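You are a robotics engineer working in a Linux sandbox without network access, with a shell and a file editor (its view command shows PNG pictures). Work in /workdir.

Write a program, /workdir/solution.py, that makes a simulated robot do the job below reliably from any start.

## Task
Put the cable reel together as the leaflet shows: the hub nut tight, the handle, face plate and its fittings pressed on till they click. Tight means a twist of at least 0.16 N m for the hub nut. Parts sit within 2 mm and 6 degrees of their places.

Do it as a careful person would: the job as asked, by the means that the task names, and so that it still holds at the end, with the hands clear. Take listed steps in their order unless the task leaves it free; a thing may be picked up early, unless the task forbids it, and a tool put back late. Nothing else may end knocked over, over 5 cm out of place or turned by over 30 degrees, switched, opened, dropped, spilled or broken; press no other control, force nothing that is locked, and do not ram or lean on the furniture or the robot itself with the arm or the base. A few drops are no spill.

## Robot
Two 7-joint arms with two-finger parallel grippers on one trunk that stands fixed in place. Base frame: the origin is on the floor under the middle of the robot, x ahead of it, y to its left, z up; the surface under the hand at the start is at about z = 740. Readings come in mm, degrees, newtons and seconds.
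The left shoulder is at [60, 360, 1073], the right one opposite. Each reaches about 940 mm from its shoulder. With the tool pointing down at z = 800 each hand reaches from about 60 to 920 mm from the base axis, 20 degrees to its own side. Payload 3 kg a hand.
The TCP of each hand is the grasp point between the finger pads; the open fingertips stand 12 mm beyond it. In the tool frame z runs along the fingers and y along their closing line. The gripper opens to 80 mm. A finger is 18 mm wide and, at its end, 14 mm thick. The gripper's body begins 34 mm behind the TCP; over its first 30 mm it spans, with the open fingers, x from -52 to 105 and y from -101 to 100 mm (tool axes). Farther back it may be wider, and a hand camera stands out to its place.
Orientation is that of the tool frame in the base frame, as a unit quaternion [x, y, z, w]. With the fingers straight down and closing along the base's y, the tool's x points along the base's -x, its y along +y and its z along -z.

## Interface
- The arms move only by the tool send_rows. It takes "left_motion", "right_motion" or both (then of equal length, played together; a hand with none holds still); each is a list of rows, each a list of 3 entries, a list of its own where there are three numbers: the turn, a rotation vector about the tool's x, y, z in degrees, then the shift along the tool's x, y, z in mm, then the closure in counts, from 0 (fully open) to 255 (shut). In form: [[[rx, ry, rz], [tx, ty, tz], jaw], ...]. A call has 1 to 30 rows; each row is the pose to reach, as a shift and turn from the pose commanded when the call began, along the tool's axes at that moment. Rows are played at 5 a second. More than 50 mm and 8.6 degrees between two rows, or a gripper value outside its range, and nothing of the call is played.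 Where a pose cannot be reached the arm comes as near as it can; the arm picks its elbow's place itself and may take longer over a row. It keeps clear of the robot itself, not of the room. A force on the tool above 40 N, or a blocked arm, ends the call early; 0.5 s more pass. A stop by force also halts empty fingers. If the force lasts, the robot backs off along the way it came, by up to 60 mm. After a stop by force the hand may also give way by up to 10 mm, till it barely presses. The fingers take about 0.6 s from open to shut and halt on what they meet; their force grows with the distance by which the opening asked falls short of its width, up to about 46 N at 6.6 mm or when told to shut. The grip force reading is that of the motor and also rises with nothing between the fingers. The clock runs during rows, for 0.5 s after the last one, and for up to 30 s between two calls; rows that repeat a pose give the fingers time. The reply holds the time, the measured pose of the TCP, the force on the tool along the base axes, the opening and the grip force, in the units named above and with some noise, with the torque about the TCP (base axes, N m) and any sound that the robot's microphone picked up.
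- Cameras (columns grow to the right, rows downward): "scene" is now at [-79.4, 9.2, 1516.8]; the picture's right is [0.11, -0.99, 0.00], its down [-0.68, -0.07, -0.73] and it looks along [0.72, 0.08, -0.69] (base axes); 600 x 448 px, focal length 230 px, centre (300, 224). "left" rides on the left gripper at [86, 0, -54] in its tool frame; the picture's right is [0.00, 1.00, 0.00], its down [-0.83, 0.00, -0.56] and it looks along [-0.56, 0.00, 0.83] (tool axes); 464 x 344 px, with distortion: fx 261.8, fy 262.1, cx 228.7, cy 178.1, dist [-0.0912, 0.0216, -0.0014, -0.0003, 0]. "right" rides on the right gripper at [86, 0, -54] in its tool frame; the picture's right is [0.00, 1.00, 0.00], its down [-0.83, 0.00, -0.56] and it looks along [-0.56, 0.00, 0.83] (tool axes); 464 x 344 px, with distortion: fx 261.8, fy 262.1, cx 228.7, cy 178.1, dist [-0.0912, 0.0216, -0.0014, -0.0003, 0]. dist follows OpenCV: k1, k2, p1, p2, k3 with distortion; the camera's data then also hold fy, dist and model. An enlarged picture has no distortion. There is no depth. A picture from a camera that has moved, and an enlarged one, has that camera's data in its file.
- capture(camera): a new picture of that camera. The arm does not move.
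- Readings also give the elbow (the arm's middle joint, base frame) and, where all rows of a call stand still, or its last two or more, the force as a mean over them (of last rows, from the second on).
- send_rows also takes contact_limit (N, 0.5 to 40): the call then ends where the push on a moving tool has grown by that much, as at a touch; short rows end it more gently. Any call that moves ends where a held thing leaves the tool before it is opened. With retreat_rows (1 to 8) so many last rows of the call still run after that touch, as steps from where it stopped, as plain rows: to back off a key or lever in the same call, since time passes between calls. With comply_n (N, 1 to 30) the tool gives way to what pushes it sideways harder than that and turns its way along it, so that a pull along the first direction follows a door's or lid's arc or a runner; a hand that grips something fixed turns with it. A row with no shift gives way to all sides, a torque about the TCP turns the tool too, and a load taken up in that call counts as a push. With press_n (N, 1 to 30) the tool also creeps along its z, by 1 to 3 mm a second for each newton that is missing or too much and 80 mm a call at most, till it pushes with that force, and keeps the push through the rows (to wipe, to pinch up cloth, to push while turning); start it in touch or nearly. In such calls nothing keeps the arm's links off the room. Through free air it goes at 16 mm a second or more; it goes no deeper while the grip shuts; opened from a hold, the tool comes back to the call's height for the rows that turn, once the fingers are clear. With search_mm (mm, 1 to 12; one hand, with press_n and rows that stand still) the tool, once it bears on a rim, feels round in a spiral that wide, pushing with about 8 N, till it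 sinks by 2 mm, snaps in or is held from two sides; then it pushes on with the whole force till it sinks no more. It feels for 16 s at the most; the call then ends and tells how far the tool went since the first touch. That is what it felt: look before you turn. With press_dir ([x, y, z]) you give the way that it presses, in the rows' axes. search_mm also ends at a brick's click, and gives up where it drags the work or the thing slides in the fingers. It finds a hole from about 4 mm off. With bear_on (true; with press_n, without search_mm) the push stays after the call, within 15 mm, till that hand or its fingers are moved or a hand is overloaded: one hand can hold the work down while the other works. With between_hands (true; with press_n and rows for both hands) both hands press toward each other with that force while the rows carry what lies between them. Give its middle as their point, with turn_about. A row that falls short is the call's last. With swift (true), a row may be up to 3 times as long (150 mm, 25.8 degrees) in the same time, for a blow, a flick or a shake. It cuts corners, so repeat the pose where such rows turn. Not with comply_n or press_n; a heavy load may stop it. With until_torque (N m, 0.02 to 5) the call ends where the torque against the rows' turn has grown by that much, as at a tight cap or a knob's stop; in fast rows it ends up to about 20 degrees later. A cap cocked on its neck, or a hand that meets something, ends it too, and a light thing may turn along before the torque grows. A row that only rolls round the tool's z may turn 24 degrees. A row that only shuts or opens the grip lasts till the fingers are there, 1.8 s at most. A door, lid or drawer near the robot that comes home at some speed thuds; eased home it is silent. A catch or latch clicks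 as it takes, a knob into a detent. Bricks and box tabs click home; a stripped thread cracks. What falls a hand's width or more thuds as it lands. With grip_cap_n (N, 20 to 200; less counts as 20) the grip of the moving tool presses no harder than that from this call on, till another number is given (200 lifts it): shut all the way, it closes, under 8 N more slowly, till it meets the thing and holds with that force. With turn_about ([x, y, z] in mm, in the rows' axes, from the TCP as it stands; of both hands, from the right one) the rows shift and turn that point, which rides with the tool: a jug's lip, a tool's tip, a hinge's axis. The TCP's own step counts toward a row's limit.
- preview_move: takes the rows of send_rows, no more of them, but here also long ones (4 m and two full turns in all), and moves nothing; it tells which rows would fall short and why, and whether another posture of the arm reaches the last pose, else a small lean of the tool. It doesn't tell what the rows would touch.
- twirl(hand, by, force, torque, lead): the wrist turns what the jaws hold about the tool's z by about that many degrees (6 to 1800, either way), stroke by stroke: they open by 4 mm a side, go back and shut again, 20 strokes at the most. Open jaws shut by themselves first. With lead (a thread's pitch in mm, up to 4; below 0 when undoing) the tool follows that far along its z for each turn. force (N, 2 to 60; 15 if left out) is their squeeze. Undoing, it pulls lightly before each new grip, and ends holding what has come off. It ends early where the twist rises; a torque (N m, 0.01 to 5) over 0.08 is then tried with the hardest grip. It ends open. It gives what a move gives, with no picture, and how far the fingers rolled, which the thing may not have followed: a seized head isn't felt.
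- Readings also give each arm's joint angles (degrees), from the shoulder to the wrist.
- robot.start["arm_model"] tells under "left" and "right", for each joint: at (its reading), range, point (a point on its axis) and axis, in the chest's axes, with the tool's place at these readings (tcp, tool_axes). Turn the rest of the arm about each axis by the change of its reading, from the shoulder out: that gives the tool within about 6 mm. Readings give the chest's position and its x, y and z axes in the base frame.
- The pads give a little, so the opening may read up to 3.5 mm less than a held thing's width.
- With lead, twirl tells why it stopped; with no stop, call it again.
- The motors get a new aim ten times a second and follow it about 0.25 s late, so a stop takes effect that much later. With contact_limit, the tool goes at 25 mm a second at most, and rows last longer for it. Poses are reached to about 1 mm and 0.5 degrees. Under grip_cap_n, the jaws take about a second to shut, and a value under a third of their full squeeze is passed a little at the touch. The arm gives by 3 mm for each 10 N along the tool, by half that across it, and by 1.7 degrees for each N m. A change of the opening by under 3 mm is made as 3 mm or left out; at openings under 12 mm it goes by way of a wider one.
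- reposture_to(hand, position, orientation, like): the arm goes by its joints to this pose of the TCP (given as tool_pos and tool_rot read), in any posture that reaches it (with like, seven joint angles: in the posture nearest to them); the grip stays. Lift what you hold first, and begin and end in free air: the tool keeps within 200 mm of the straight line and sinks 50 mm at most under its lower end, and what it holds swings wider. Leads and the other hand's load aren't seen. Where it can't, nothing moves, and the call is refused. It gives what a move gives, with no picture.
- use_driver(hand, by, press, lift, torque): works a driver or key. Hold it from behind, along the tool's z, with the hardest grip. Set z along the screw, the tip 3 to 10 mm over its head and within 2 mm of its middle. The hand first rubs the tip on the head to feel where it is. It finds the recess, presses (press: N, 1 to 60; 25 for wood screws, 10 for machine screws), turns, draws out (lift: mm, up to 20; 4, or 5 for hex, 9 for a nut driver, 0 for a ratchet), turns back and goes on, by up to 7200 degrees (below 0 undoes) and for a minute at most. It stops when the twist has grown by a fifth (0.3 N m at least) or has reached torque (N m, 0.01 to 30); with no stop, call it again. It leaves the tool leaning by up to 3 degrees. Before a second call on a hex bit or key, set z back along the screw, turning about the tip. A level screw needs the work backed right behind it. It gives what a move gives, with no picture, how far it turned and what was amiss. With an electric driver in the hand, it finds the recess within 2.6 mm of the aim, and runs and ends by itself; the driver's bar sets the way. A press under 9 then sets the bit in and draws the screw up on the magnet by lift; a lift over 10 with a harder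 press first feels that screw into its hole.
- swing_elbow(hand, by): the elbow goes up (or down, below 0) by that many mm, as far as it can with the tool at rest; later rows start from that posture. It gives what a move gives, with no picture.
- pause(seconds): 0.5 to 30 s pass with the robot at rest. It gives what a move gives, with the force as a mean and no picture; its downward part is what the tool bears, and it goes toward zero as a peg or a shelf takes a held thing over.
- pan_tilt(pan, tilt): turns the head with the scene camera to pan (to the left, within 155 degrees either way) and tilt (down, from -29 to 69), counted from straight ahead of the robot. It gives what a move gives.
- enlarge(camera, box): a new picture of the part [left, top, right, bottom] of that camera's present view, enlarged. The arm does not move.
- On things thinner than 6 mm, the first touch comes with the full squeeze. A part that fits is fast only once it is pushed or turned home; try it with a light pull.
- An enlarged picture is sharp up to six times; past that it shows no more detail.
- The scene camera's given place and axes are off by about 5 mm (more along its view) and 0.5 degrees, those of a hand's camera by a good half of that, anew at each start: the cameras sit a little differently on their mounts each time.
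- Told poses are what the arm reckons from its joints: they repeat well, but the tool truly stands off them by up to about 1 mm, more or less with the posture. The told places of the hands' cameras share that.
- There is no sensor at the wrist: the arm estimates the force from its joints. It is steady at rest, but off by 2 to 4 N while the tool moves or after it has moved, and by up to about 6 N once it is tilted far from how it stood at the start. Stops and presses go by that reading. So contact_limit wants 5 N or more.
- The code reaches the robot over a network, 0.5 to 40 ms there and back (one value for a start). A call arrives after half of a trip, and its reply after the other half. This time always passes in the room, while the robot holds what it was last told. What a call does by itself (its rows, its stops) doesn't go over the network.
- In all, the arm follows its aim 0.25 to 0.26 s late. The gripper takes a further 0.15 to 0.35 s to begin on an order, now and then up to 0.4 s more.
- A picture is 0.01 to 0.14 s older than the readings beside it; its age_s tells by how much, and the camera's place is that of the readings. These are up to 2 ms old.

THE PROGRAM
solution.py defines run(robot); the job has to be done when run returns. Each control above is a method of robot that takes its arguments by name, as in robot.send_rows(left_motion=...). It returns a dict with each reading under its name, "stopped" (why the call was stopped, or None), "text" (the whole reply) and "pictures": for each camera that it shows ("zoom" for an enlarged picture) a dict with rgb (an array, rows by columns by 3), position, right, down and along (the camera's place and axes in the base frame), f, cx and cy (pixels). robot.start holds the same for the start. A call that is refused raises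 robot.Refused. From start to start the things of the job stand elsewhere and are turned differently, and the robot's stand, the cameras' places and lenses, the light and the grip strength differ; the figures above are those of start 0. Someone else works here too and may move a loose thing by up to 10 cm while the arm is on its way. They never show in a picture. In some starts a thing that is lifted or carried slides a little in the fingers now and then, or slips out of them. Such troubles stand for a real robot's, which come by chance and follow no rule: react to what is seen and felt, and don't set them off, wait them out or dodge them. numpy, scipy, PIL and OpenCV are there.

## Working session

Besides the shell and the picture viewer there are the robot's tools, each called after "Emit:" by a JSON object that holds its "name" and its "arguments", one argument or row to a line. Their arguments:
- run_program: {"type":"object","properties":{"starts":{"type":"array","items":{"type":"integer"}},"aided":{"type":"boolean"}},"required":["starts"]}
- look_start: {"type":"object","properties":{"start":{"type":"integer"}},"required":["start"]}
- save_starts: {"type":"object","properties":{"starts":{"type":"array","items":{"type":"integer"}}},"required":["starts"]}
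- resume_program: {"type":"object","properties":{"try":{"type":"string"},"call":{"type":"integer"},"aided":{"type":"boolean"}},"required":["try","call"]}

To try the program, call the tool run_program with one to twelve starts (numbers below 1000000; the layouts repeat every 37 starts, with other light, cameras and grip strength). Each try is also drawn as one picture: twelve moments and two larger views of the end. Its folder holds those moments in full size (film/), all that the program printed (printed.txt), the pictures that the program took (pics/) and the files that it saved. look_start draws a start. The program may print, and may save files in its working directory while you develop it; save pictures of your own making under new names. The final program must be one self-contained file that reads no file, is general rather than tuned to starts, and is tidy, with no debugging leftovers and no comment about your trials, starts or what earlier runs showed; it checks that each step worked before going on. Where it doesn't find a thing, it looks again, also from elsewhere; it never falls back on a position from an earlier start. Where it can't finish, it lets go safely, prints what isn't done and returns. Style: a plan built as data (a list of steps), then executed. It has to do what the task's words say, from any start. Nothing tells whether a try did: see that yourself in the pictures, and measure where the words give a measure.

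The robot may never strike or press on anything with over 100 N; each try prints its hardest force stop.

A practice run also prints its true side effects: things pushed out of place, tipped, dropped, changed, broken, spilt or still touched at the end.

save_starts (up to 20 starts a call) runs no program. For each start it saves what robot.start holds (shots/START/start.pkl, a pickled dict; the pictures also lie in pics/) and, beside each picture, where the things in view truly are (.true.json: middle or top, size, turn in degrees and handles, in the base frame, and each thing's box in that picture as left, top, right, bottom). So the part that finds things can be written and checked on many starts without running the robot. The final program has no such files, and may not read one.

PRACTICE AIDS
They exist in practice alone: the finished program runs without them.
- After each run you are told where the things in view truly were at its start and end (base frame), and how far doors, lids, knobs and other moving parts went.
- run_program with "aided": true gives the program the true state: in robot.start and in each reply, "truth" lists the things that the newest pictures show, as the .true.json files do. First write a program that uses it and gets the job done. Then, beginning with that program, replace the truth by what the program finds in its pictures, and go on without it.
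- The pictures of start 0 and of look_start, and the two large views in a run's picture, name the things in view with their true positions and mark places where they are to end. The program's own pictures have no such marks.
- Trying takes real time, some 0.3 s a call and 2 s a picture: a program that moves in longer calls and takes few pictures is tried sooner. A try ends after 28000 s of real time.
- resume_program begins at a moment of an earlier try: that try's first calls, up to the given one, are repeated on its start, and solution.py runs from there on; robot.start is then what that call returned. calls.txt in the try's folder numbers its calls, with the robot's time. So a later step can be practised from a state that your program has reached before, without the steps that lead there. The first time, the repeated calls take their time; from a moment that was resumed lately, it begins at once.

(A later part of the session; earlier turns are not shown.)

```bash
cd /workdir && cat src/m_plan.py src/k_eyes.py src/j_mover.py
```

```text
# ---------------------------------------------------------------- the plan

PLATE_SEAT = shift(z=47.5)
TRIES = 8       # of one step


@dataclass
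class Step:
    title: str
    skill: object       # a method of Fitter
    arguments: tuple = ()
    is_needed: bool = True      # or only a help for later steps


def make_plan():
    """The leaflet's steps, in its order."""
    nut = Fitting(HUB_NUT, REEL_SHELL, shift(z=34), entry=11.5, drop=6.5, perch=7.5)
    inside = [Fitting(CARRYING_HANDLE, REEL_SHELL, shift(0, -122.4, 16.8), entry=14.5, clip=Clip((0, 15.4, 17), 76, in_hand=False)),
              Fitting(LEAD_GUIDE, REEL_SHELL, shift(90, 0, 9), entry=44),
              Fitting(NYLON_WASHER, REEL_SHELL, shift(z=8.5), entry=37, drop=7),
              Fitting(WINDING_DRUM, REEL_SHELL, shift(z=16.8), entry=29),
              Fitting(NYLON_WASHER, REEL_SHELL, shift(z=25.4), entry=20),
              nut]
    outside = [Fitting(FACE_PLATE, REEL_SHELL, PLATE_SEAT, entry=6, clip=Clip((0, 0, 24.6), 46)),
               Fitting(SOCKET_MODULE, FACE_PLATE, shift(z=9.4), entry=16, clip=Clip((0, 0, 24.3), 28, in_hand=False)),
               Fitting(RESET_CAP, FACE_PLATE, shift(*CAP_PIN, 17.5), entry=7, clip=Clip((0, 0, 11), 0)),
               Fitting(PILOT_LENS, FACE_PLATE, shift(*LENS_PIN, 17.5), entry=7, clip=Clip((0, 0, 11), 0)),
               *(Fitting(WINDING_PEG, FACE_PLATE, shift(*pin, 17), entry=9, snug=7.3, clip=Clip((0, 0, 24), 0)) for pin in PEG_PINS)]

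    def fit_all(fittings):
        return [Step("bring the shell within reach", Fitter.make_room, (fittings,), is_needed=False),
                *(Step(f"fit the {fitting.kind.name}", Fitter.fit_part, (fitting,)) for fitting in fittings)]

    return [Step("find the parts", Fitter.survey),
            Step("secure parts that lie at the table's edge", Fitter.secure, is_needed=False),
            *fit_all(inside),
            Step("tighten the hub nut", Fitter.tighten, (nut,)),
            *fit_all(outside),
            Step("turn the face plate's label toward the handle", Fitter.align_plate),
            Step("make sure that all clips hold", Fitter.press_home)]


def carry_out(step, fitter, setbacks):
    """Do one step, recovering from setbacks; returns whether the work can go on."""
    for _ in range(TRIES):
        try:
            if fitter.is_upset:
                fitter.recover()
            step.skill(fitter, *step.arguments)
            return True
        except setbacks as setback:
            fitter.is_upset = True
            print(f"{step.title}: {setback}")
    return not step.is_needed


def run(robot):
    fitter, plan, setbacks = Fitter(robot), make_plan(), (Setback, robot.Refused, ValueError)
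    while plan and carry_out(plan[0], fitter, setbacks):
        plan.pop(0)
    for _ in range(TRIES):
        try:
            fitter.withdraw()
            break
        except setbacks as setback:
            print(f"take the hands away: {setback}")
    print("Not done: " + "; ".join(step.title for step in plan) if plan else "The cable reel is put together.")


# ---------------------------------------------------------------- looking

# Least scores of a part that shows beyond doubt, of one that was searched for, and of one that was expected there.
PLAIN, FOUND, SEEN = 0.55, 0.45, 0.3
TILES = [(left, top, left + 232, top + 172) for left in (0, 116, 232) for top in (0, 110)]
STATIONS = [(-135, 225, 320), (-90, 110, 290), (-170, 330, 350)]    # of the left hand's surveys, from the board's middle


class Eyes:
    """Finds the board and the parts, and keeps the bench's record of them true."""

    def __init__(self, link, bench, mover):
        self.link, self.bench, self.mover, self.refuted = link, bench, mover, []

    def view(self, hand, points, pad, part):
        """A close view of some points of a part by the hand's camera."""
        hand.rest()
        camera = hand.pose @ hand.mount
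        local = place(inverse(camera), points)
        picture = self.link.enlarge(hand.side, np.vstack([local + (pad, pad, 0), local - (pad, pad, 0)]))
        blockers = self.bench.blockers(part, *self.bench.riders(part))
        return View(picture, camera, [(fingers(round(hand.gap)), hand.pose), *blockers], hand.tint)

    def panorama(self, hand, tool):
        """A wide view by the hand's camera from a pose of the tool."""
        self.mover.use(hand)
        hand.set_jaw(80)
        self.mover.travel(hand, tool)
        hand.rest()
        pictures = [self.link.zoom(hand.side, tile) for tile in TILES]
        view = stitched(pictures, hand.pose @ hand.mount, [(fingers(80), hand.pose)])
        view.tint = hand.tint = tint_of(view, self.bench.board)
        return view

    def stations(self):
        """Hands and poses for views of the whole board."""
        return [(hand, self.bench.board @ tool_pose(np.multiply(station, (1, hand.sign, 1))))
                for station in STATIONS for hand in self.mover.hands]

    def stations_near(self, point):
        """Hands and poses for views around a point: aslant, and from straight above."""
        options = [self.mover.planner.best_tool(sighting((*point[:2], BOARD_TOP), distance, leans), 80, (), self.mover.active)
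                   for distance, leans in ((330, (0, 5)), (300, (25, 35)))]
        return [(hand, tool) for price, hand, tool in options if np.isfinite(price)]

    def calibrate(self, hand):
        """Find how the camera sits on its hand, from its view of the finger pads over the mat."""
        best = Fit(np.eye(4))
        for x, y, yaw in ((-110, 150, -90), (-60, 230, -40), (-110, 60, -130)):
            self.mover.travel(hand, self.bench.board @ tool_pose((x, hand.sign * y, 150), hand.sign * yaw), gap=42)
            hand.rest()
            pads, views = finger_pads(hand.gap), []
            for side in SIDES:
                local = place(inverse(CAMERA_MOUNT), pads.creases[side * pads.creases[:, 1] > 0, :3])
                views.append(View(self.link.enlarge(hand.side, np.vstack([local + (9, 9, 0), local - (9, 9, 0)])), CAMERA_MOUNT))
            for offset in lattice((-4, 0, 4), (-4, 0, 4), (-6, 0, 6)) @ CAMERA_MOUNT[:3, :3].T:
                result = fit(pads, shift(*offset), views, (2.5, 2.5, 5, 0.3, 0.3, 0.3), 2.5, np.eye(4), CAMERA_MOUNT)
                if result.score > best.score:
                    best = fit(pads, result.pose, views, (2.5, 2.5, 5, 0.3, 0.3, 0.3), 0.8, np.eye(4), CAMERA_MOUNT)
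                    best.score = max(best.score, result.score)
            if best.score > 0.5:
                break
        hand.mount = inverse(best.pose) @ CAMERA_MOUNT

    def find_board(self):
        """Find the board from the head, then closely from both hands; returns the hands' views."""
        for hand in self.mover.hands:
            self.mover.park(hand)
        for pan, tilt, box in ((5, 46, (130, 97, 470, 351)), (15, 42, (70, 52, 530, 396)), (-10, 50, (70, 52, 530, 396))):
            self.link.call("pan_tilt", pan=pan, tilt=tilt)
            picture = self.link.zoom("scene", box)
            camera = shift(*picture["position"])
            camera[:3, :3] = np.transpose([picture[axis] for axis in ("right", "down", "along")])
            rough, views = board_in(View(picture, trued(camera))), []
            if rough.score > 0.1:
                self.bench.board = rough.pose
                for hand, tool in self.stations()[:2]:
                    self.calibrate(hand)
                    views.append(self.panorama(hand, tool))
                close = board_near(rough.pose, views)
                if close.score > 0.25:
                    self.bench.board = close.pose
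                    return views
        raise Setback("the work board isn't to be seen")

    def take_stock(self, views, kinds, least=FOUND, lie=ON_BENCH, around=None):
        """Search the views for one more part of each of the kinds; returns those that show."""
        bench, scans, found = self.bench, [Scan(view) for view in views], []
        for kind in kinds:
            for scan in scans:
                scan.allow_for(bench.blockers(), keep_surfaces=lie is not ON_BENCH)
            spots = spots_on(bench, kind)
            if around is not None:
                spots = spots[np.linalg.norm((spots - around)[:, :2], axis=1) < 110]
            for middle, radius in ([(part.middle, kind.solid.radius) for part in bench.parts if part.kind is kind]
                                   + [(middle, 12) for other, middle in self.refuted if other is kind]):
                spots = spots[np.linalg.norm((spots - middle)[:, :2], axis=1) > radius]
            result = search(kind, scans, bench, bench.relief(), spots, lie)
            if result.score > least:
                is_plain = slack_of(kind, result.pose, bench) is FLAT and result.score > PLAIN and kind is not WINDING_PEG
                found.append(Part(kind, result.pose, is_sure=is_plain and lie is ON_BENCH))
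                bench.parts.append(found[-1])
        return found

    def survey(self):
        """Find the board and all parts, from further places as long as some don't show."""
        self.bench.parts.clear()
        views, stations = self.find_board(), self.stations()[2:]
        self.take_stock(views, self.bench.missing(), PLAIN)
        while True:
            for part in self.take_stock(views, self.bench.missing(), SEEN):
                self.make_sure(part)
            if not stations or not self.bench.missing():
                return
            views = [self.panorama(*stations.pop(0))]

    def find(self, kind, seat=None):
        """Look for a part whose place isn't known, until one of the guesses proves true."""
        is_found = any(self.make_sure(part) for part in self.guesses(kind, seat))
        self.bench.last_seen.pop(kind, None)
        if not is_found:
            self.refuted.clear()
            raise Setback(f"the {kind.name} isn't to be seen")

    def guesses(self, kind, seat):
        """Where a part may be: in its seat if it was lost near that, around where it was, elsewhere, on top of things."""
        last, views = self.bench.last_seen.pop(kind, None), []
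        if last is not None:
            if seat is not None and norm((last - seat[:3, 3])[:2]) < 70:
                self.bench.parts.append(Part(kind, seat))
                yield self.bench.parts[-1]
                self.refuted.clear()
            for hand, tool in self.stations_near(last):
                views.append(self.panorama(hand, tool))
                yield from self.take_stock(views[-1:], [kind])
            for lie in (ON_THINGS, ANYHOW, ANYHOW):
                yield from self.take_stock(views, [kind], SEEN, lie, last)
        for hand, tool in self.stations():
            views.append(self.panorama(hand, tool))
            yield from self.take_stock(views[-1:], [kind])
        for lie in 3 * (ON_THINGS, ON_BENCH):
            yield from self.take_stock(views, [kind], SEEN, lie)

    def refute(self, part):
        """Strike off a part that isn't where it seemed to be."""
        self.refuted.append((part.kind, part.middle))
        self.bench.lose(part)

    def find_reel(self, shell):
        """Find the reel anew, by the topmost of its large parts."""
        bench, members = self.bench, self.bench.joined_to(shell)
        top = [part for kind in (FACE_PLATE, WINDING_DRUM, REEL_SHELL) for part in members if part.kind is kind][0]
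        stand = Relief(bench.board, [])
        stand.heights += top.pose[2, 3] - shell.pose[2, 3]
        for hand, tool in self.stations():
            scan = Scan(self.panorama(hand, tool))
            result = search(top.kind, [scan], bench, stand, spots_on(bench, top.kind), Lie(top.pose[2, 3] + 3))
            if result.score > FOUND - 0.05:
                shell.seen_at(result.pose @ inverse(top.pose) @ shell.pose)
                if top.kind is WINDING_DRUM:
                    scan.allow_for(bench.blockers(shell), keep_surfaces=True)
                    shell.seen_at(best_fit(REEL_SHELL, shell.pose, [scan.source], FLAT, 3, scan).pose)
                return

    def make_sure(self, part):
        """Inspect a part as long as it isn't well known how it lies; returns whether it is there."""
        return all(part.is_sure or self.inspect(part) for _ in range(3))

    def inspect(self, part):
        """See how a loose part lies, from two sides; returns whether it is there."""
        bench, kind, views = self.bench, part.kind, []
        distance = 135 + kind.solid.radius
        price, hand, *tools = self.mover.planner.viewpoints(part, part.middle, distance, self.mover.active)
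        if not np.isfinite(price):
            self.refute(part)
            return False
        for tool in sorted(tools, key=lambda pose: norm(turn_between(hand.pose, pose))):
            self.mover.travel(hand, tool, gap=60)
            views.append(self.view(hand, [part.middle], kind.solid.radius + 14, part))
        if bench.overhang(part.middle).max() > -kind.solid.radius - 10:
            edges = [view.shrunk(0.5) for view in views]
            for view in edges:
                view.blockers.append((kind.solid, part.pose))
            bench.board = fit(BOARD, bench.board, edges, (1, 1, 0.01, 0.01, 0.01, 0.02), 2.5).pose
        spots = part.middle + lattice(np.arange(-12, 13, 2), np.arange(-12, 13, 2), [0])
        scans = [Scan(view, distance) for view in views]
        results = [search(kind, scans, bench, bench.relief(part), spots, ON_THINGS, views),
                   best_fit(kind, part.pose, views, LOOSE, 4, scans[0])]
        if kind.is_round and kind is not WINDING_DRUM:
            results.append(search_freely(kind, scans, part.middle))
        result = max((fit(kind.solid, result.pose, views, LOOSE, 0.8) for result in results), key=lambda result: result.score)
        if result.score < kind.proof or not any(view.shows(kind.paint, place(result.pose, kind.solid.core)) for view in views):
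            self.refute(part)
            return False
        part.is_sure = norm(place(result.pose, kind.solid.middle) - part.middle) < 15
        part.placing = bench.settled(kind, righted(kind, result.pose, views), 4)
        return True

    def refit(self, part, view, slack, reach, axes=np.eye(4)):
        """A fit of a part near its known pose, with a wider search if that is poor."""
        shape = self.bench.shape(part)

        def best_of(anchors, known=None):
            fits = [(fit(shape, anchor, [view], slack, reach, axes=axes), anchor) for anchor in anchors]
            return max(fits + ([known] if known else []), key=lambda pair: pair[0].evidence + 12 * (pair is known))

        best = best_of([part.pose])
        if best[0].score < 0.5 and part.holder is None:
            best = best_of([shift(*(1.7 * reach * compass(angle))) @ part.pose for angle in range(0, 360, 45)], best)
        if part.kind.twists:
            best = best_of([moved_to(part.pose, best[0].pose[:3, 3]) @ rot_z(angle) for angle in part.kind.twists], best)
        result = fit(shape, best[0].pose, [view], slack, 0.7, best[1], axes)
        return Fit(righted(part.kind, result.pose, [view]), result.score, result.points)

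    def look(self, hand, part, slack, reach=2.5):
        """Correct a part's pose by a close view; returns whether it is there."""
        points = place(part.pose, part.kind.solid.creases[:, :3])
        result = self.refit(part, self.view(hand, points, 3 + reach, part), slack, reach)
        if result.score > SEEN and result.points > 30:
            part.seen_at(result.pose)
        return result.score > SEEN and result.points > 30

    def look_in_hand(self, hand, part):
        """Find how the part sits in the fingers; returns whether that could be seen."""
        view = self.view(hand, place(part.pose, part.kind.solid.creases[:, :3]), 7, part)
        result = self.refit(part, view, (1, 1, 1, 1.5, 1.5, 1.5), 1.5, hand.pose)
        if result.score < 0.45:
            known = part.placing
            for x, z, turn in lattice((-4, 0, 4), (-3, 0, 3, 7), (-10, 0, 10)):
                part.placing = shift(x, 0, z + PAD_CENTRE) @ rot_y(turn) @ shift(z=-PAD_CENTRE) @ known
                other = fit(part.kind.solid, part.pose, [view], (3, 1, 3, 2, 6, 2), 2.5, axes=hand.pose)
                result = other if other.score > result.score + 0.08 else result
            part.placing = known
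        if result.score > SEEN:
            part.seen_at(righted(part.kind, result.pose, [view]))
        return result.score > SEEN


# ---------------------------------------------------------------- moving about the bench

PARKING = np.array([400.0, 480.0, 1050.0])      # of the left hand; the right one's lies opposite
SAFE_HEIGHT = BOARD_TOP + 110                   # of an empty hand, over any part wherever it has been put


class Mover:
    """Takes the hands about, one at a time, and notices when a load is lost."""

    def __init__(self, link, bench):
        self.bench, self.hands = bench, [Hand(link, side) for side in ("left", "right")]
        self.planner, self.active, self.widths = Planner(bench, self.hands), None, {}

    def park(self, hand):
        spot = tool_pose(PARKING * (1, hand.sign, 1), -40 * hand.sign)
        if norm(hand.pose[:3, 3] - spot[:3, 3]) > 10:
            hand.move(shift(z=max(BOARD_TOP + 170 - hand.aim[2, 3], 0)) @ hand.aim, spot)
        hand.straighten(spot)

    def use(self, hand):
        if self.active not in (None, hand):
            self.park(self.active)
        self.active = hand

    def travel(self, hand, target, gap=None):
        """Go to a pose over whatever lies between, opening or closing the empty fingers on the way."""
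        self.use(hand)
        start, is_far = hand.aim, norm((target - hand.aim)[:2, 3]) > 70
        level = self.planner.clearance(hand, start, target, gap or hand.gap) + 8
        if is_far and not self.bench.held_by(hand):
            level = max(level, SAFE_HEIGHT)
        rise, descent = (shift(z=max(level - pose[2, 3], 0)) @ pose for pose in (start, target))
        if rise[2, 3] > start[2, 3] + 0.5:
            self.go(hand, rise, 150)
        if gap is not None:
            hand.set_jaw(gap)
        self.go(hand, descent, 220 if is_far else 140)
        if descent[2, 3] > target[2, 3] + 0.5:
            self.go(hand, target, 100)

    def go(self, hand, pose, speed):
        """Go straight through free air, and make sure of getting there with the load."""
        for _ in range(2):
            stopped = hand.move(pose, speed=speed)
            self.check_load(hand)
            if stopped:
                raise Setback(f"the {hand.side} hand was stopped: {stopped}")
            if norm((hand.pose - pose)[:3, 3]) < 4 and norm(turn_between(hand.pose, pose)) < 3:
                return
            if norm(hand.force) > 12:
                break
        raise Setback(f"the {hand.side} hand falls short of its aim")

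    def lift(self, hand, height, speed=80):
        self.go(hand, shift(z=height) @ hand.aim, speed)

    def grip(self, hand, part, width):
        """Shut the fingers on a part; they centre it between them."""
        hand.open_to(0)
        found = self.widths[hand] = hand.gap
        if not max(width - 4.5, 0.5 * width) < found < width + 2.5:
            hand.open_to(max(opening_for(width), min(found + 6, 80)))
            part.is_sure = False
            raise Setback(f"the fingers shut at {found:.1f} mm on the {part.kind.name}, not at {width:.1f} mm")

    def release(self, hand, part, host=None):
        hand.open_to(opening_for(self.widths[hand] + 1))
        part.hand_over(host=host)

    def check_load(self, hand):
        part = self.bench.held_by(hand)
        if part and hand.gap < 0.55 * self.widths[hand]:
            part.hand_over()
            self.bench.lose(part)
            raise Setback(f"the {part.kind.name} slipped out of the fingers")
```

```bash
cd /workdir && cat src/f_kinds.py src/g_world.py; cat t6.py; cat inj.py; cat sm.sh
```

```text
# ---------------------------------------------------------------- what is known of each kind of part

# Ranges of hue (degrees), saturation and brightness.
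ORANGE, RED = ((8, 28), (0.7, 1), (0.12, 2)), ((-15, 9), (0.5, 1), (0.12, 2))
YELLOW, BLUE = ((42, 68), (0.5, 1), (0.15, 2)), ((205, 245), (0.25, 1), (0.1, 2))
PALE, GREY, DARK = (((-20, 340), (0, saturation), brightness)
                    for saturation, brightness in ((0.25, (0.25, 2)), (0.2, (0.12, 1)), (0.24, (0, 0.5))))
UPRIGHT, ON_SIDE, ON_EDGE, UPSIDE_DOWN = np.eye(4), rot_y(90), rot_x(90), rot_y(180)
ALL_ROUND = [rot_z(angle) for angle in range(0, 360, 15)]
X_AXIS, Y_AXIS, Z_AXIS = np.eye(3)


@dataclass
class Pinch:
    """A place at which a part can be taken between the fingers."""
    point: tuple
    axis: np.ndarray
    width: float
    floor: float = 0.0      # height of the part's own surface under the fingertips
    price: float = 0.0      # of a hold that is less sure than others


def opening_for(width):
    return np.maximum(width + 8, 14)


@dataclass(eq=False)
class Kind:
    name: str
    solid: Solid
    paint: tuple
    pinches: list
    count: int = 1
    stances: tuple = ((UPRIGHT, 0),)        # how it can rest, each with the turn after which it looks much the same
    symmetries: list = field(default_factory=lambda: [np.eye(4)])
    lookalikes: list = field(default_factory=list)      # changes of pose that hardly show from afar
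    twists: tuple = ()                      # turns about its upright that it may have made unnoticed
    proof: float = 0.38                     # least score at which a close look counts as having found it
    is_plug: bool = False                   # with a blind hole in its lower end

    @property
    def is_round(self):
        return len(self.symmetries) >= len(ALL_ROUND)

    @property
    def slopes(self):
        """Tilts at which it can be let go over the board, and falls level."""
        is_squat = self.solid.high[2] < 2 * self.solid.high[0]
        return [slope for slope in (0, -10, 10, -25, 25) if slope == 0 or self.is_round and (is_squat or abs(slope) < 20)]

    def at_rest(self, turn, position):
        """The pose with that orientation whose middle lies over the position, and lowest point level with it."""
        offsets = (self.solid.creases[:, :3] - self.solid.middle) @ turn[:3, :3].T
        return shift(*position) @ shift(z=-offsets[:, 2].min()) @ moved_to(turn, 0) @ shift(*-self.solid.middle)

    def stance_of(self, pose):
        """The nearest way of resting, as the direction in the part that is up, and the angle to it."""
        ups = [(symmetry @ stance.T)[:3, 2] for stance, _ in self.stances for symmetry in self.symmetries]
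        up = max(ups, key=lambda direction: direction @ pose[2, :3])
        return up, angle_between(up, pose[2, :3])

    def tidied(self, pose):
        """The same placing, told so that the part is most nearly upright, and a round one's y level."""
        if self.is_round:
            pose = pose @ rot_z(heading(-pose[2, :2]))
        return max((pose @ symmetry for symmetry in self.symmetries), key=lambda other: round(other[2, 2], 6))

    def grasps(self):
        """Tool poses in the part's frame, with the width held and a price for a poor hold."""
        found = []
        for (stance, _), pinch in itertools.product(self.stances, self.pinches):
            rest = self.at_rest(stance, (0, 0, 0))
            point, axis = place(rest, pinch.point), rest[:3, :3] @ pinch.axis
            for side, lean, lift in itertools.product(SIDES, range(-50, 60, 10), (0, 1.5, 3)):
                dip = PAD_HALF * (np.cos(np.radians(lean)) + abs(np.sin(np.radians(lean))))
                height = max(point[2], pinch.floor + 1.2 + dip) + lift
                if abs(axis[2]) < 0.1:
                    tool = tool_pose((*point[:2], height), heading(axis) + 90 * side, lean) @ shift(z=-PAD_CENTRE)
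                    grasp = inverse(rest) @ tool
                    points = np.vstack([finger_points(opening_for(pinch.width)), BODY_POINTS])
                    if self.solid.depth(place(grasp, points)).max() < -0.7:
                        found.append((grasp, pinch.width, pinch.price + 0.4 * lift))
        return [np.array(column) for column in zip(*found)]

    def fitting_prices(self):
        """For each grasp, the price of fitting the part with it: fingers and camera should look along its upright."""
        grasps, _, holds = self.grasps
        fingers_off, sight_off = (np.degrees(np.arccos(abs(poses[:, 2, 2]).clip(0, 1))) for poses in (grasps, grasps @ CAMERA_MOUNT))
        return holds + (fingers_off / 15) ** 2 + (np.maximum(sight_off - 45, 0) / 6) ** 2


def turned_over(solid):
    return shift(*solid.middle) @ UPSIDE_DOWN @ shift(*-solid.middle)


def wall_pinches(radius, width, height, angles):
    return [Pinch(radius * compass(angle) + height * UP, compass(angle), width) for angle in angles]


def plug_kind(name, solid, paint, count, heights, proof):
    pinches = [Pinch((0, 0, z), Y_AXIS, 2 * solid.high[0], price=abs(z - heights[0]) / 8) for z in heights]
    pinches.append(Pinch(solid.middle, Z_AXIS, solid.high[2], price=1))
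    return Kind(name, solid, paint, pinches, count, ((UPRIGHT, 0), (ON_SIDE, 180), (UPSIDE_DOWN, None)),
                ALL_ROUND, [turned_over(solid)], proof=proof, is_plug=True)


EVERY_TURN = [rot_z(angle) for angle in range(3, 360, 3)]
SOME_TWISTS = tuple(side * angle for angle in range(3, 19, 3) for side in SIDES)
REEL_SHELL = Kind("reel shell", SHELL, DARK, wall_pinches(91.5, 5, 44, range(30, 345, 15)),
                  lookalikes=EVERY_TURN, twists=SOME_TWISTS)
FACE_PLATE = Kind("face plate", PLATE, ORANGE, [Pinch((0, 0, 21), axis, 58.5, 16.9) for axis in (X_AXIS, Y_AXIS)],
                  lookalikes=EVERY_TURN, twists=SOME_TWISTS)
WINDING_DRUM = Kind("winding drum", DRUM, ORANGE, wall_pinches(56, 4, 28.5, [0]), symmetries=ALL_ROUND)
CARRYING_HANDLE = Kind("carrying handle", HANDLE, DARK,
                       [Pinch((0, -17.15, 9), Y_AXIS, 15.7)] + [Pinch((s * 45, 1, 9), X_AXIS, 16, price=3) for s in SIDES],
                       stances=((UPRIGHT, 360),))
SOCKET_MODULE = Kind("socket module", SOCKET, PALE, [Pinch((0, 0, 21), axis, 58.9, 15) for axis in (X_AXIS, Y_AXIS)],
                     stances=((UPRIGHT, 360),))
NYLON_WASHER = Kind("nylon washer", WASHER, PALE, [Pinch((0, 0, 4), Y_AXIS, 36), Pinch((6, 0, 4), Y_AXIS, 36, price=6)], 2,
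                    symmetries=ALL_ROUND + [turn @ turned_over(WASHER) for turn in ALL_ROUND])
HUB_NUT = Kind("hub nut", NUT, BLUE,
               [Pinch((0, 0, 11), Y_AXIS, 31.2), Pinch((0, 0, 8), Z_AXIS, 14.25), Pinch((5, 0, 11), Y_AXIS, 31.2, price=8)],
               stances=((UPRIGHT, 0), (ON_SIDE, 180), (UPSIDE_DOWN, None)), symmetries=ALL_ROUND, twists=(-12, 12), proof=0.33,
               lookalikes=[over @ rot_z(angle) for over in (UPRIGHT, turned_over(NUT)) for angle in (0, 12, 24)][1:])
LEAD_GUIDE = Kind("lead guide", GUIDE, GREY, [Pinch((0, 0, 34.7), X_AXIS, 17), Pinch((0, 0, 25), Y_AXIS, 38, price=1)],
                  stances=((UPRIGHT, 180), (ON_SIDE, 180), (ON_EDGE, 180)),
                  symmetries=[turn @ over for turn in (UPRIGHT, rot_z(180)) for over in (UPRIGHT, turned_over(GUIDE))])
RESET_CAP = plug_kind("reset cap", CAP, RED, 1, [5.5, 9], 0.38)
PILOT_LENS = plug_kind("pilot lens", CAP, YELLOW, 1, [5.5, 9], 0.38)
WINDING_PEG = plug_kind("winding peg", PEG, DARK, 3, [16, 12, 8, 20], 0.5)
KINDS = [REEL_SHELL, FACE_PLATE, WINDING_DRUM, CARRYING_HANDLE, SOCKET_MODULE, HUB_NUT, NYLON_WASHER,
         RESET_CAP, PILOT_LENS, LEAD_GUIDE, WINDING_PEG]


# ---------------------------------------------------------------- the bench and what lies on it

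TABLE, BOARD_TOP = 740.0, 749.5


@dataclass(eq=False)
class Part:
    kind: Kind
    placing: np.ndarray     # in the frame of its host or holder, else of the base
    host: "Part" = None
    holder: Hand = None
    is_sure: bool = False   # whether the way it lies is known well enough to take it

    @property
    def frame(self):
        carrier = self.host or self.holder
        return np.eye(4) if carrier is None else carrier.pose

    @property
    def pose(self):
        return self.frame @ self.placing

    @property
    def middle(self):
        return place(self.pose, self.kind.solid.middle)

    @property
    def root(self):
        return self if self.host is None else self.host.root

    def seen_at(self, pose):
        """Take this as its pose; what it is joined to goes along, except that the face plate turns by itself."""
        root = self.root
        if self.kind is FACE_PLATE and self.host:
            self.placing = self.placing @ rot_z(heading((inverse(self.pose) @ pose)[:3, 0]))
        root.placing = trued(inverse(root.frame) @ pose @ inverse(self.pose) @ root.pose)

    def hand_over(self, host=None, holder=None):
        """Let another part or a hand carry it from now on, or nothing."""
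        pose, self.host, self.holder = self.pose, host, holder
        self.placing = inverse(self.frame) @ pose


class Relief:
    """A map of heights around the board. What lies beyond the board's surroundings counts as taken."""

    CELL, CORNER, SHAPE = 1.5, np.array([-390.0, -690.0]), (540, 920)

    def __init__(self, board, parts):
        self.board, self.back, self.widened = board, inverse(board), {}
        x, y = np.meshgrid(*(c + self.CELL * np.arange(n) for c, n in zip(self.CORNER, self.SHAPE)), indexing="ij", sparse=True)
        behind, beside = x - BOARD_HALF[0], abs(y) - BOARD_HALF[1]
        heights = np.select([behind > 90, behind > 45, (beside > 100) & (y < 0), (abs(x) < BOARD_HALF[0]) & (beside < 0)],
                            [TABLE + 270, TABLE + 120, TABLE + 50, BOARD_TOP], TABLE).astype(np.float32)
        for part in parts:
            points = place(part.pose, part.kind.solid.skin)
            np.maximum.at(heights.reshape(-1), self.cells(points), points[:, 2].astype(np.float32))
        self.heights = cv2.morphologyEx(heights, cv2.MORPH_CLOSE, np.ones((3, 3), np.uint8))

    def cells(self, points):
        local = (points[..., :2] @ self.back[:2, :2].T + (self.back[:2, 3] - self.CORNER)) / self.CELL + 0.5
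        index = np.clip(local.astype(int), 0, np.array(self.SHAPE) - 1)
        return index[..., 0] * self.SHAPE[1] + index[..., 1]

    def height(self, points, margin=0.0):
        """The greatest height within the margin of each point."""
        if margin not in self.widened:
            size = 2 * round(margin / self.CELL) + 1
            self.widened[margin] = cv2.dilate(self.heights, cv2.getStructuringElement(cv2.MORPH_ELLIPSE, (size, size)))
        return self.widened[margin].reshape(-1)[self.cells(points)]

    def distances(self):
        return self.CELL * cv2.distanceTransform((self.heights < BOARD_TOP + 2).astype(np.uint8), cv2.DIST_L2, 5)

    def room(self, points):
        """How far each point lies, sideways, from the nearest thing."""
        return self.distances.reshape(-1)[self.cells(points)]

    def intrusion(self, points, margin):
        """How far each set of points reaches down into things; below zero it is clear."""
        return (self.height(points, margin) - points[..., 2]).max(-1)


class Bench:
    """The board and the parts, as last seen."""

    def __init__(self):
        self.board, self.parts, self.last_seen = None, [], {}

    def loose(self, kind):
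        return [part for part in self.parts if part.kind is kind and part.host is None]

    def missing(self):
        return [kind for kind in KINDS for _ in range(kind.count - sum(part.kind is kind for part in self.parts))]

    def the(self, kind):
        return next(part for part in self.parts if part.kind is kind)

    def lose(self, part):
        """Strike off a part that isn't where it was."""
        self.last_seen[part.kind] = part.middle
        self.parts.remove(part)

    def held_by(self, hand):
        return next((part for part in self.parts if part.holder is hand), None)

    def others(self, *parts):
        return [other for other in self.parts if other not in parts]

    def joined_to(self, part):
        return [other for other in self.parts if other.root is part.root]

    def riders(self, part):
        """The fittings that help to tell how the face plate is turned; none for any other part."""
        return [other for other in self.parts if other.host is part and part.kind is FACE_PLATE]

    def shape(self, part):
        return Group(part.kind.solid, [(rider.kind.solid, rider.placing) for rider in self.riders(part)])

    def relief(self, *without):
        return Relief(self.board, [other for other in self.others(*without) if other.holder is None])

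    def blockers(self, *without):
        return [(other.kind.solid, other.pose) for other in self.others(*without)]

    def overhang(self, points):
        """How far points lie beyond the board's edges, along its x and y."""
        return abs(place(inverse(self.board), points)[..., :2]) - BOARD_HALF

    def settled(self, kind, pose, limit):
        """The pose laid flat on the board or the table, if it is within a limit (degrees) of that."""
        up, angle = kind.stance_of(pose)
        middle, turn = place(pose, kind.solid.middle), swung(pose[:3, :3] @ up, UP) @ pose
        level = BOARD_TOP if self.overhang(middle).max() < 0 else TABLE
        flat = kind.at_rest(turn, (*middle[:2], level))
        return flat if angle < limit and norm(place(flat, kind.solid.middle) - middle) < 0.5 * limit else pose
import sys,time,glob,pickle,numpy as np,cv2,dv
cv2.setNumThreads(1)
g=dv.load(); globals().update(g); np.set_printoptions(suppress=True,linewidth=200,precision=1)
class R: pass
r=R(); r.start=pickle.load(open('shots/5/start.pkl','rb')); link=Link(r); hands=[Hand(link,x) for x in ('left','right')]
def load(path):
    v,b,out,d=dv.dumped(g,path)
    for p,(n,pose,host,held,wo) in zip(b.parts,d['parts']):
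        if host: p.hand_over(host=[q for q in b.parts if q.kind.name==host][0])
    return b,Planner(b,hands)
def show(h): return 'none' if not np.isfinite(h.price) else f'{h.hand.side} {h.price:.1f} last {h.is_last} w {h.width} lean {tilt_of(h.start@h.grasp@POINTING_DOWN):.0f} {tilt_of(h.end@h.grasp@POINTING_DOWN):.0f} endtilt {tilt_of(h.end):.0f} {h.end[:3,3]}'
def chain(b,pl,p,goal):
    for n in range(4):
        t=time.time(); h=pl.route(p,goal); print('  ',p.kind.name,show(h),f'{time.time()-t:.0f}s')
        if h.is_last: break
        p.placing=b.settled(p.kind,h.end,30)
if __name__=='__main__':
    b,pl=load('runs/027_start42/d0140_view.pkl'); shell=b.the(REEL_SHELL); t=time.time()
    c=pl.better_place(shell,[(b.the(LEAD_GUIDE),shift(90,0,9))]); print(c and (show(c[1]),heading((c[1].end@inverse(c[1].start))[:3,0])),time.time()-t)
    b,pl=load(sorted(glob.glob('runs/027_start53/d081*_view.pkl'))[0]); p=b.the(PILOT_LENS); goal=b.the(FACE_PLATE).pose@shift(*LENS_PIN,17.5)
    chain(b,pl,p,goal)
    p.placing=PILOT_LENS.at_rest(UPSIDE_DOWN,(600,-50,BOARD_TOP)); chain(b,pl,p,goal)
    for name,seat,pose in (('nut',shift(z=40.5),UPSIDE_DOWN),('nut',shift(z=40.5),ON_SIDE),('guide',shift(90,0,9),ON_SIDE),('guide',shift(90,0,9),ON_EDGE)):
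        b,pl=load(sorted(glob.glob('runs/027_start48/d*_view.pkl'))[8]); p=[q for q in b.parts if name in q.kind.name][0]; p.host=None
        p.placing=p.kind.at_rest(rot_z(30)@pose,(470,200,BOARD_TOP)); print(name); chain(b,pl,p,b.the(REEL_SHELL).pose@seat)


# ---- development only: let go of some parts in mid-air, to practise finding them again
import random as _random
_INJ = dict(rng=None, done=set(), share=None)
_ODDS = {'reel shell': 0, 'carrying handle': .35, 'lead guide': .35, 'nylon washer': .3, 'winding drum': .4, 'hub nut': .35, 'face plate': .45,
         'socket module': .45, 'reset cap': .3, 'pilot lens': .3, 'winding peg': .25}
@_wrap(Fitter, 'aim_at')
def _(old, self, part, host, tool):
    rng = _INJ['rng'] = _INJ['rng'] or _random.Random(repr(self.link.robot.start['left_tool_pos']) + repr(self.link.robot.start['pictures']['left']['f']))
    key = (part.kind.name, sum(p.kind is part.kind and p.host is not None for p in self.bench.parts))
    if key not in _INJ['done']:
        _INJ['done'].add(key)
        if rng.random() < _ODDS[part.kind.name]:
            _INJ['share'] = rng.uniform(0.4, 1.0)
    try: return old(self, part, host, tool)
    finally: _INJ['share'] = None
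@_wrap(Hand, 'play')
def _(old, self, poses, **options):
    if _INJ['share'] and len(poses) > 4 and norm((poses[-1] - self.aim)[:2, 3]) > 50 and len(poses) <= 30:
        k, _INJ['share'] = max(int(_INJ['share'] * (len(poses) - 1)) - 2, 0), None
        back, gap = inverse(self.aim), self.gap
        rows = [[turn_between(np.eye(4), back @ p).tolist(), (back @ p)[:3, 3].tolist(), self.jaw if n < k else max(int(255 * (1 - (gap + 16) / 80)), 0)]
                for n, p in enumerate(poses[:k + 4])]
        self.link.call('send_rows', **{f'{self.side}_motion': rows}); self.aim = self.pose
        _log('LET GO at', self.pose[:3, 3])
        self.move(shift(z=25) @ self.aim); self.open_to(0)
        return 'let go'
    return old(self, poses, **options)
#!/bin/bash
# summary of runs: sm.sh 022
for d in /workdir/runs/$1_start*; do echo "== $(basename $d) $(tail -1 $d/calls.txt)"; grep -v '^\[' $d/dev.log | cut -c1-220 | head -${2:-14}; done
```

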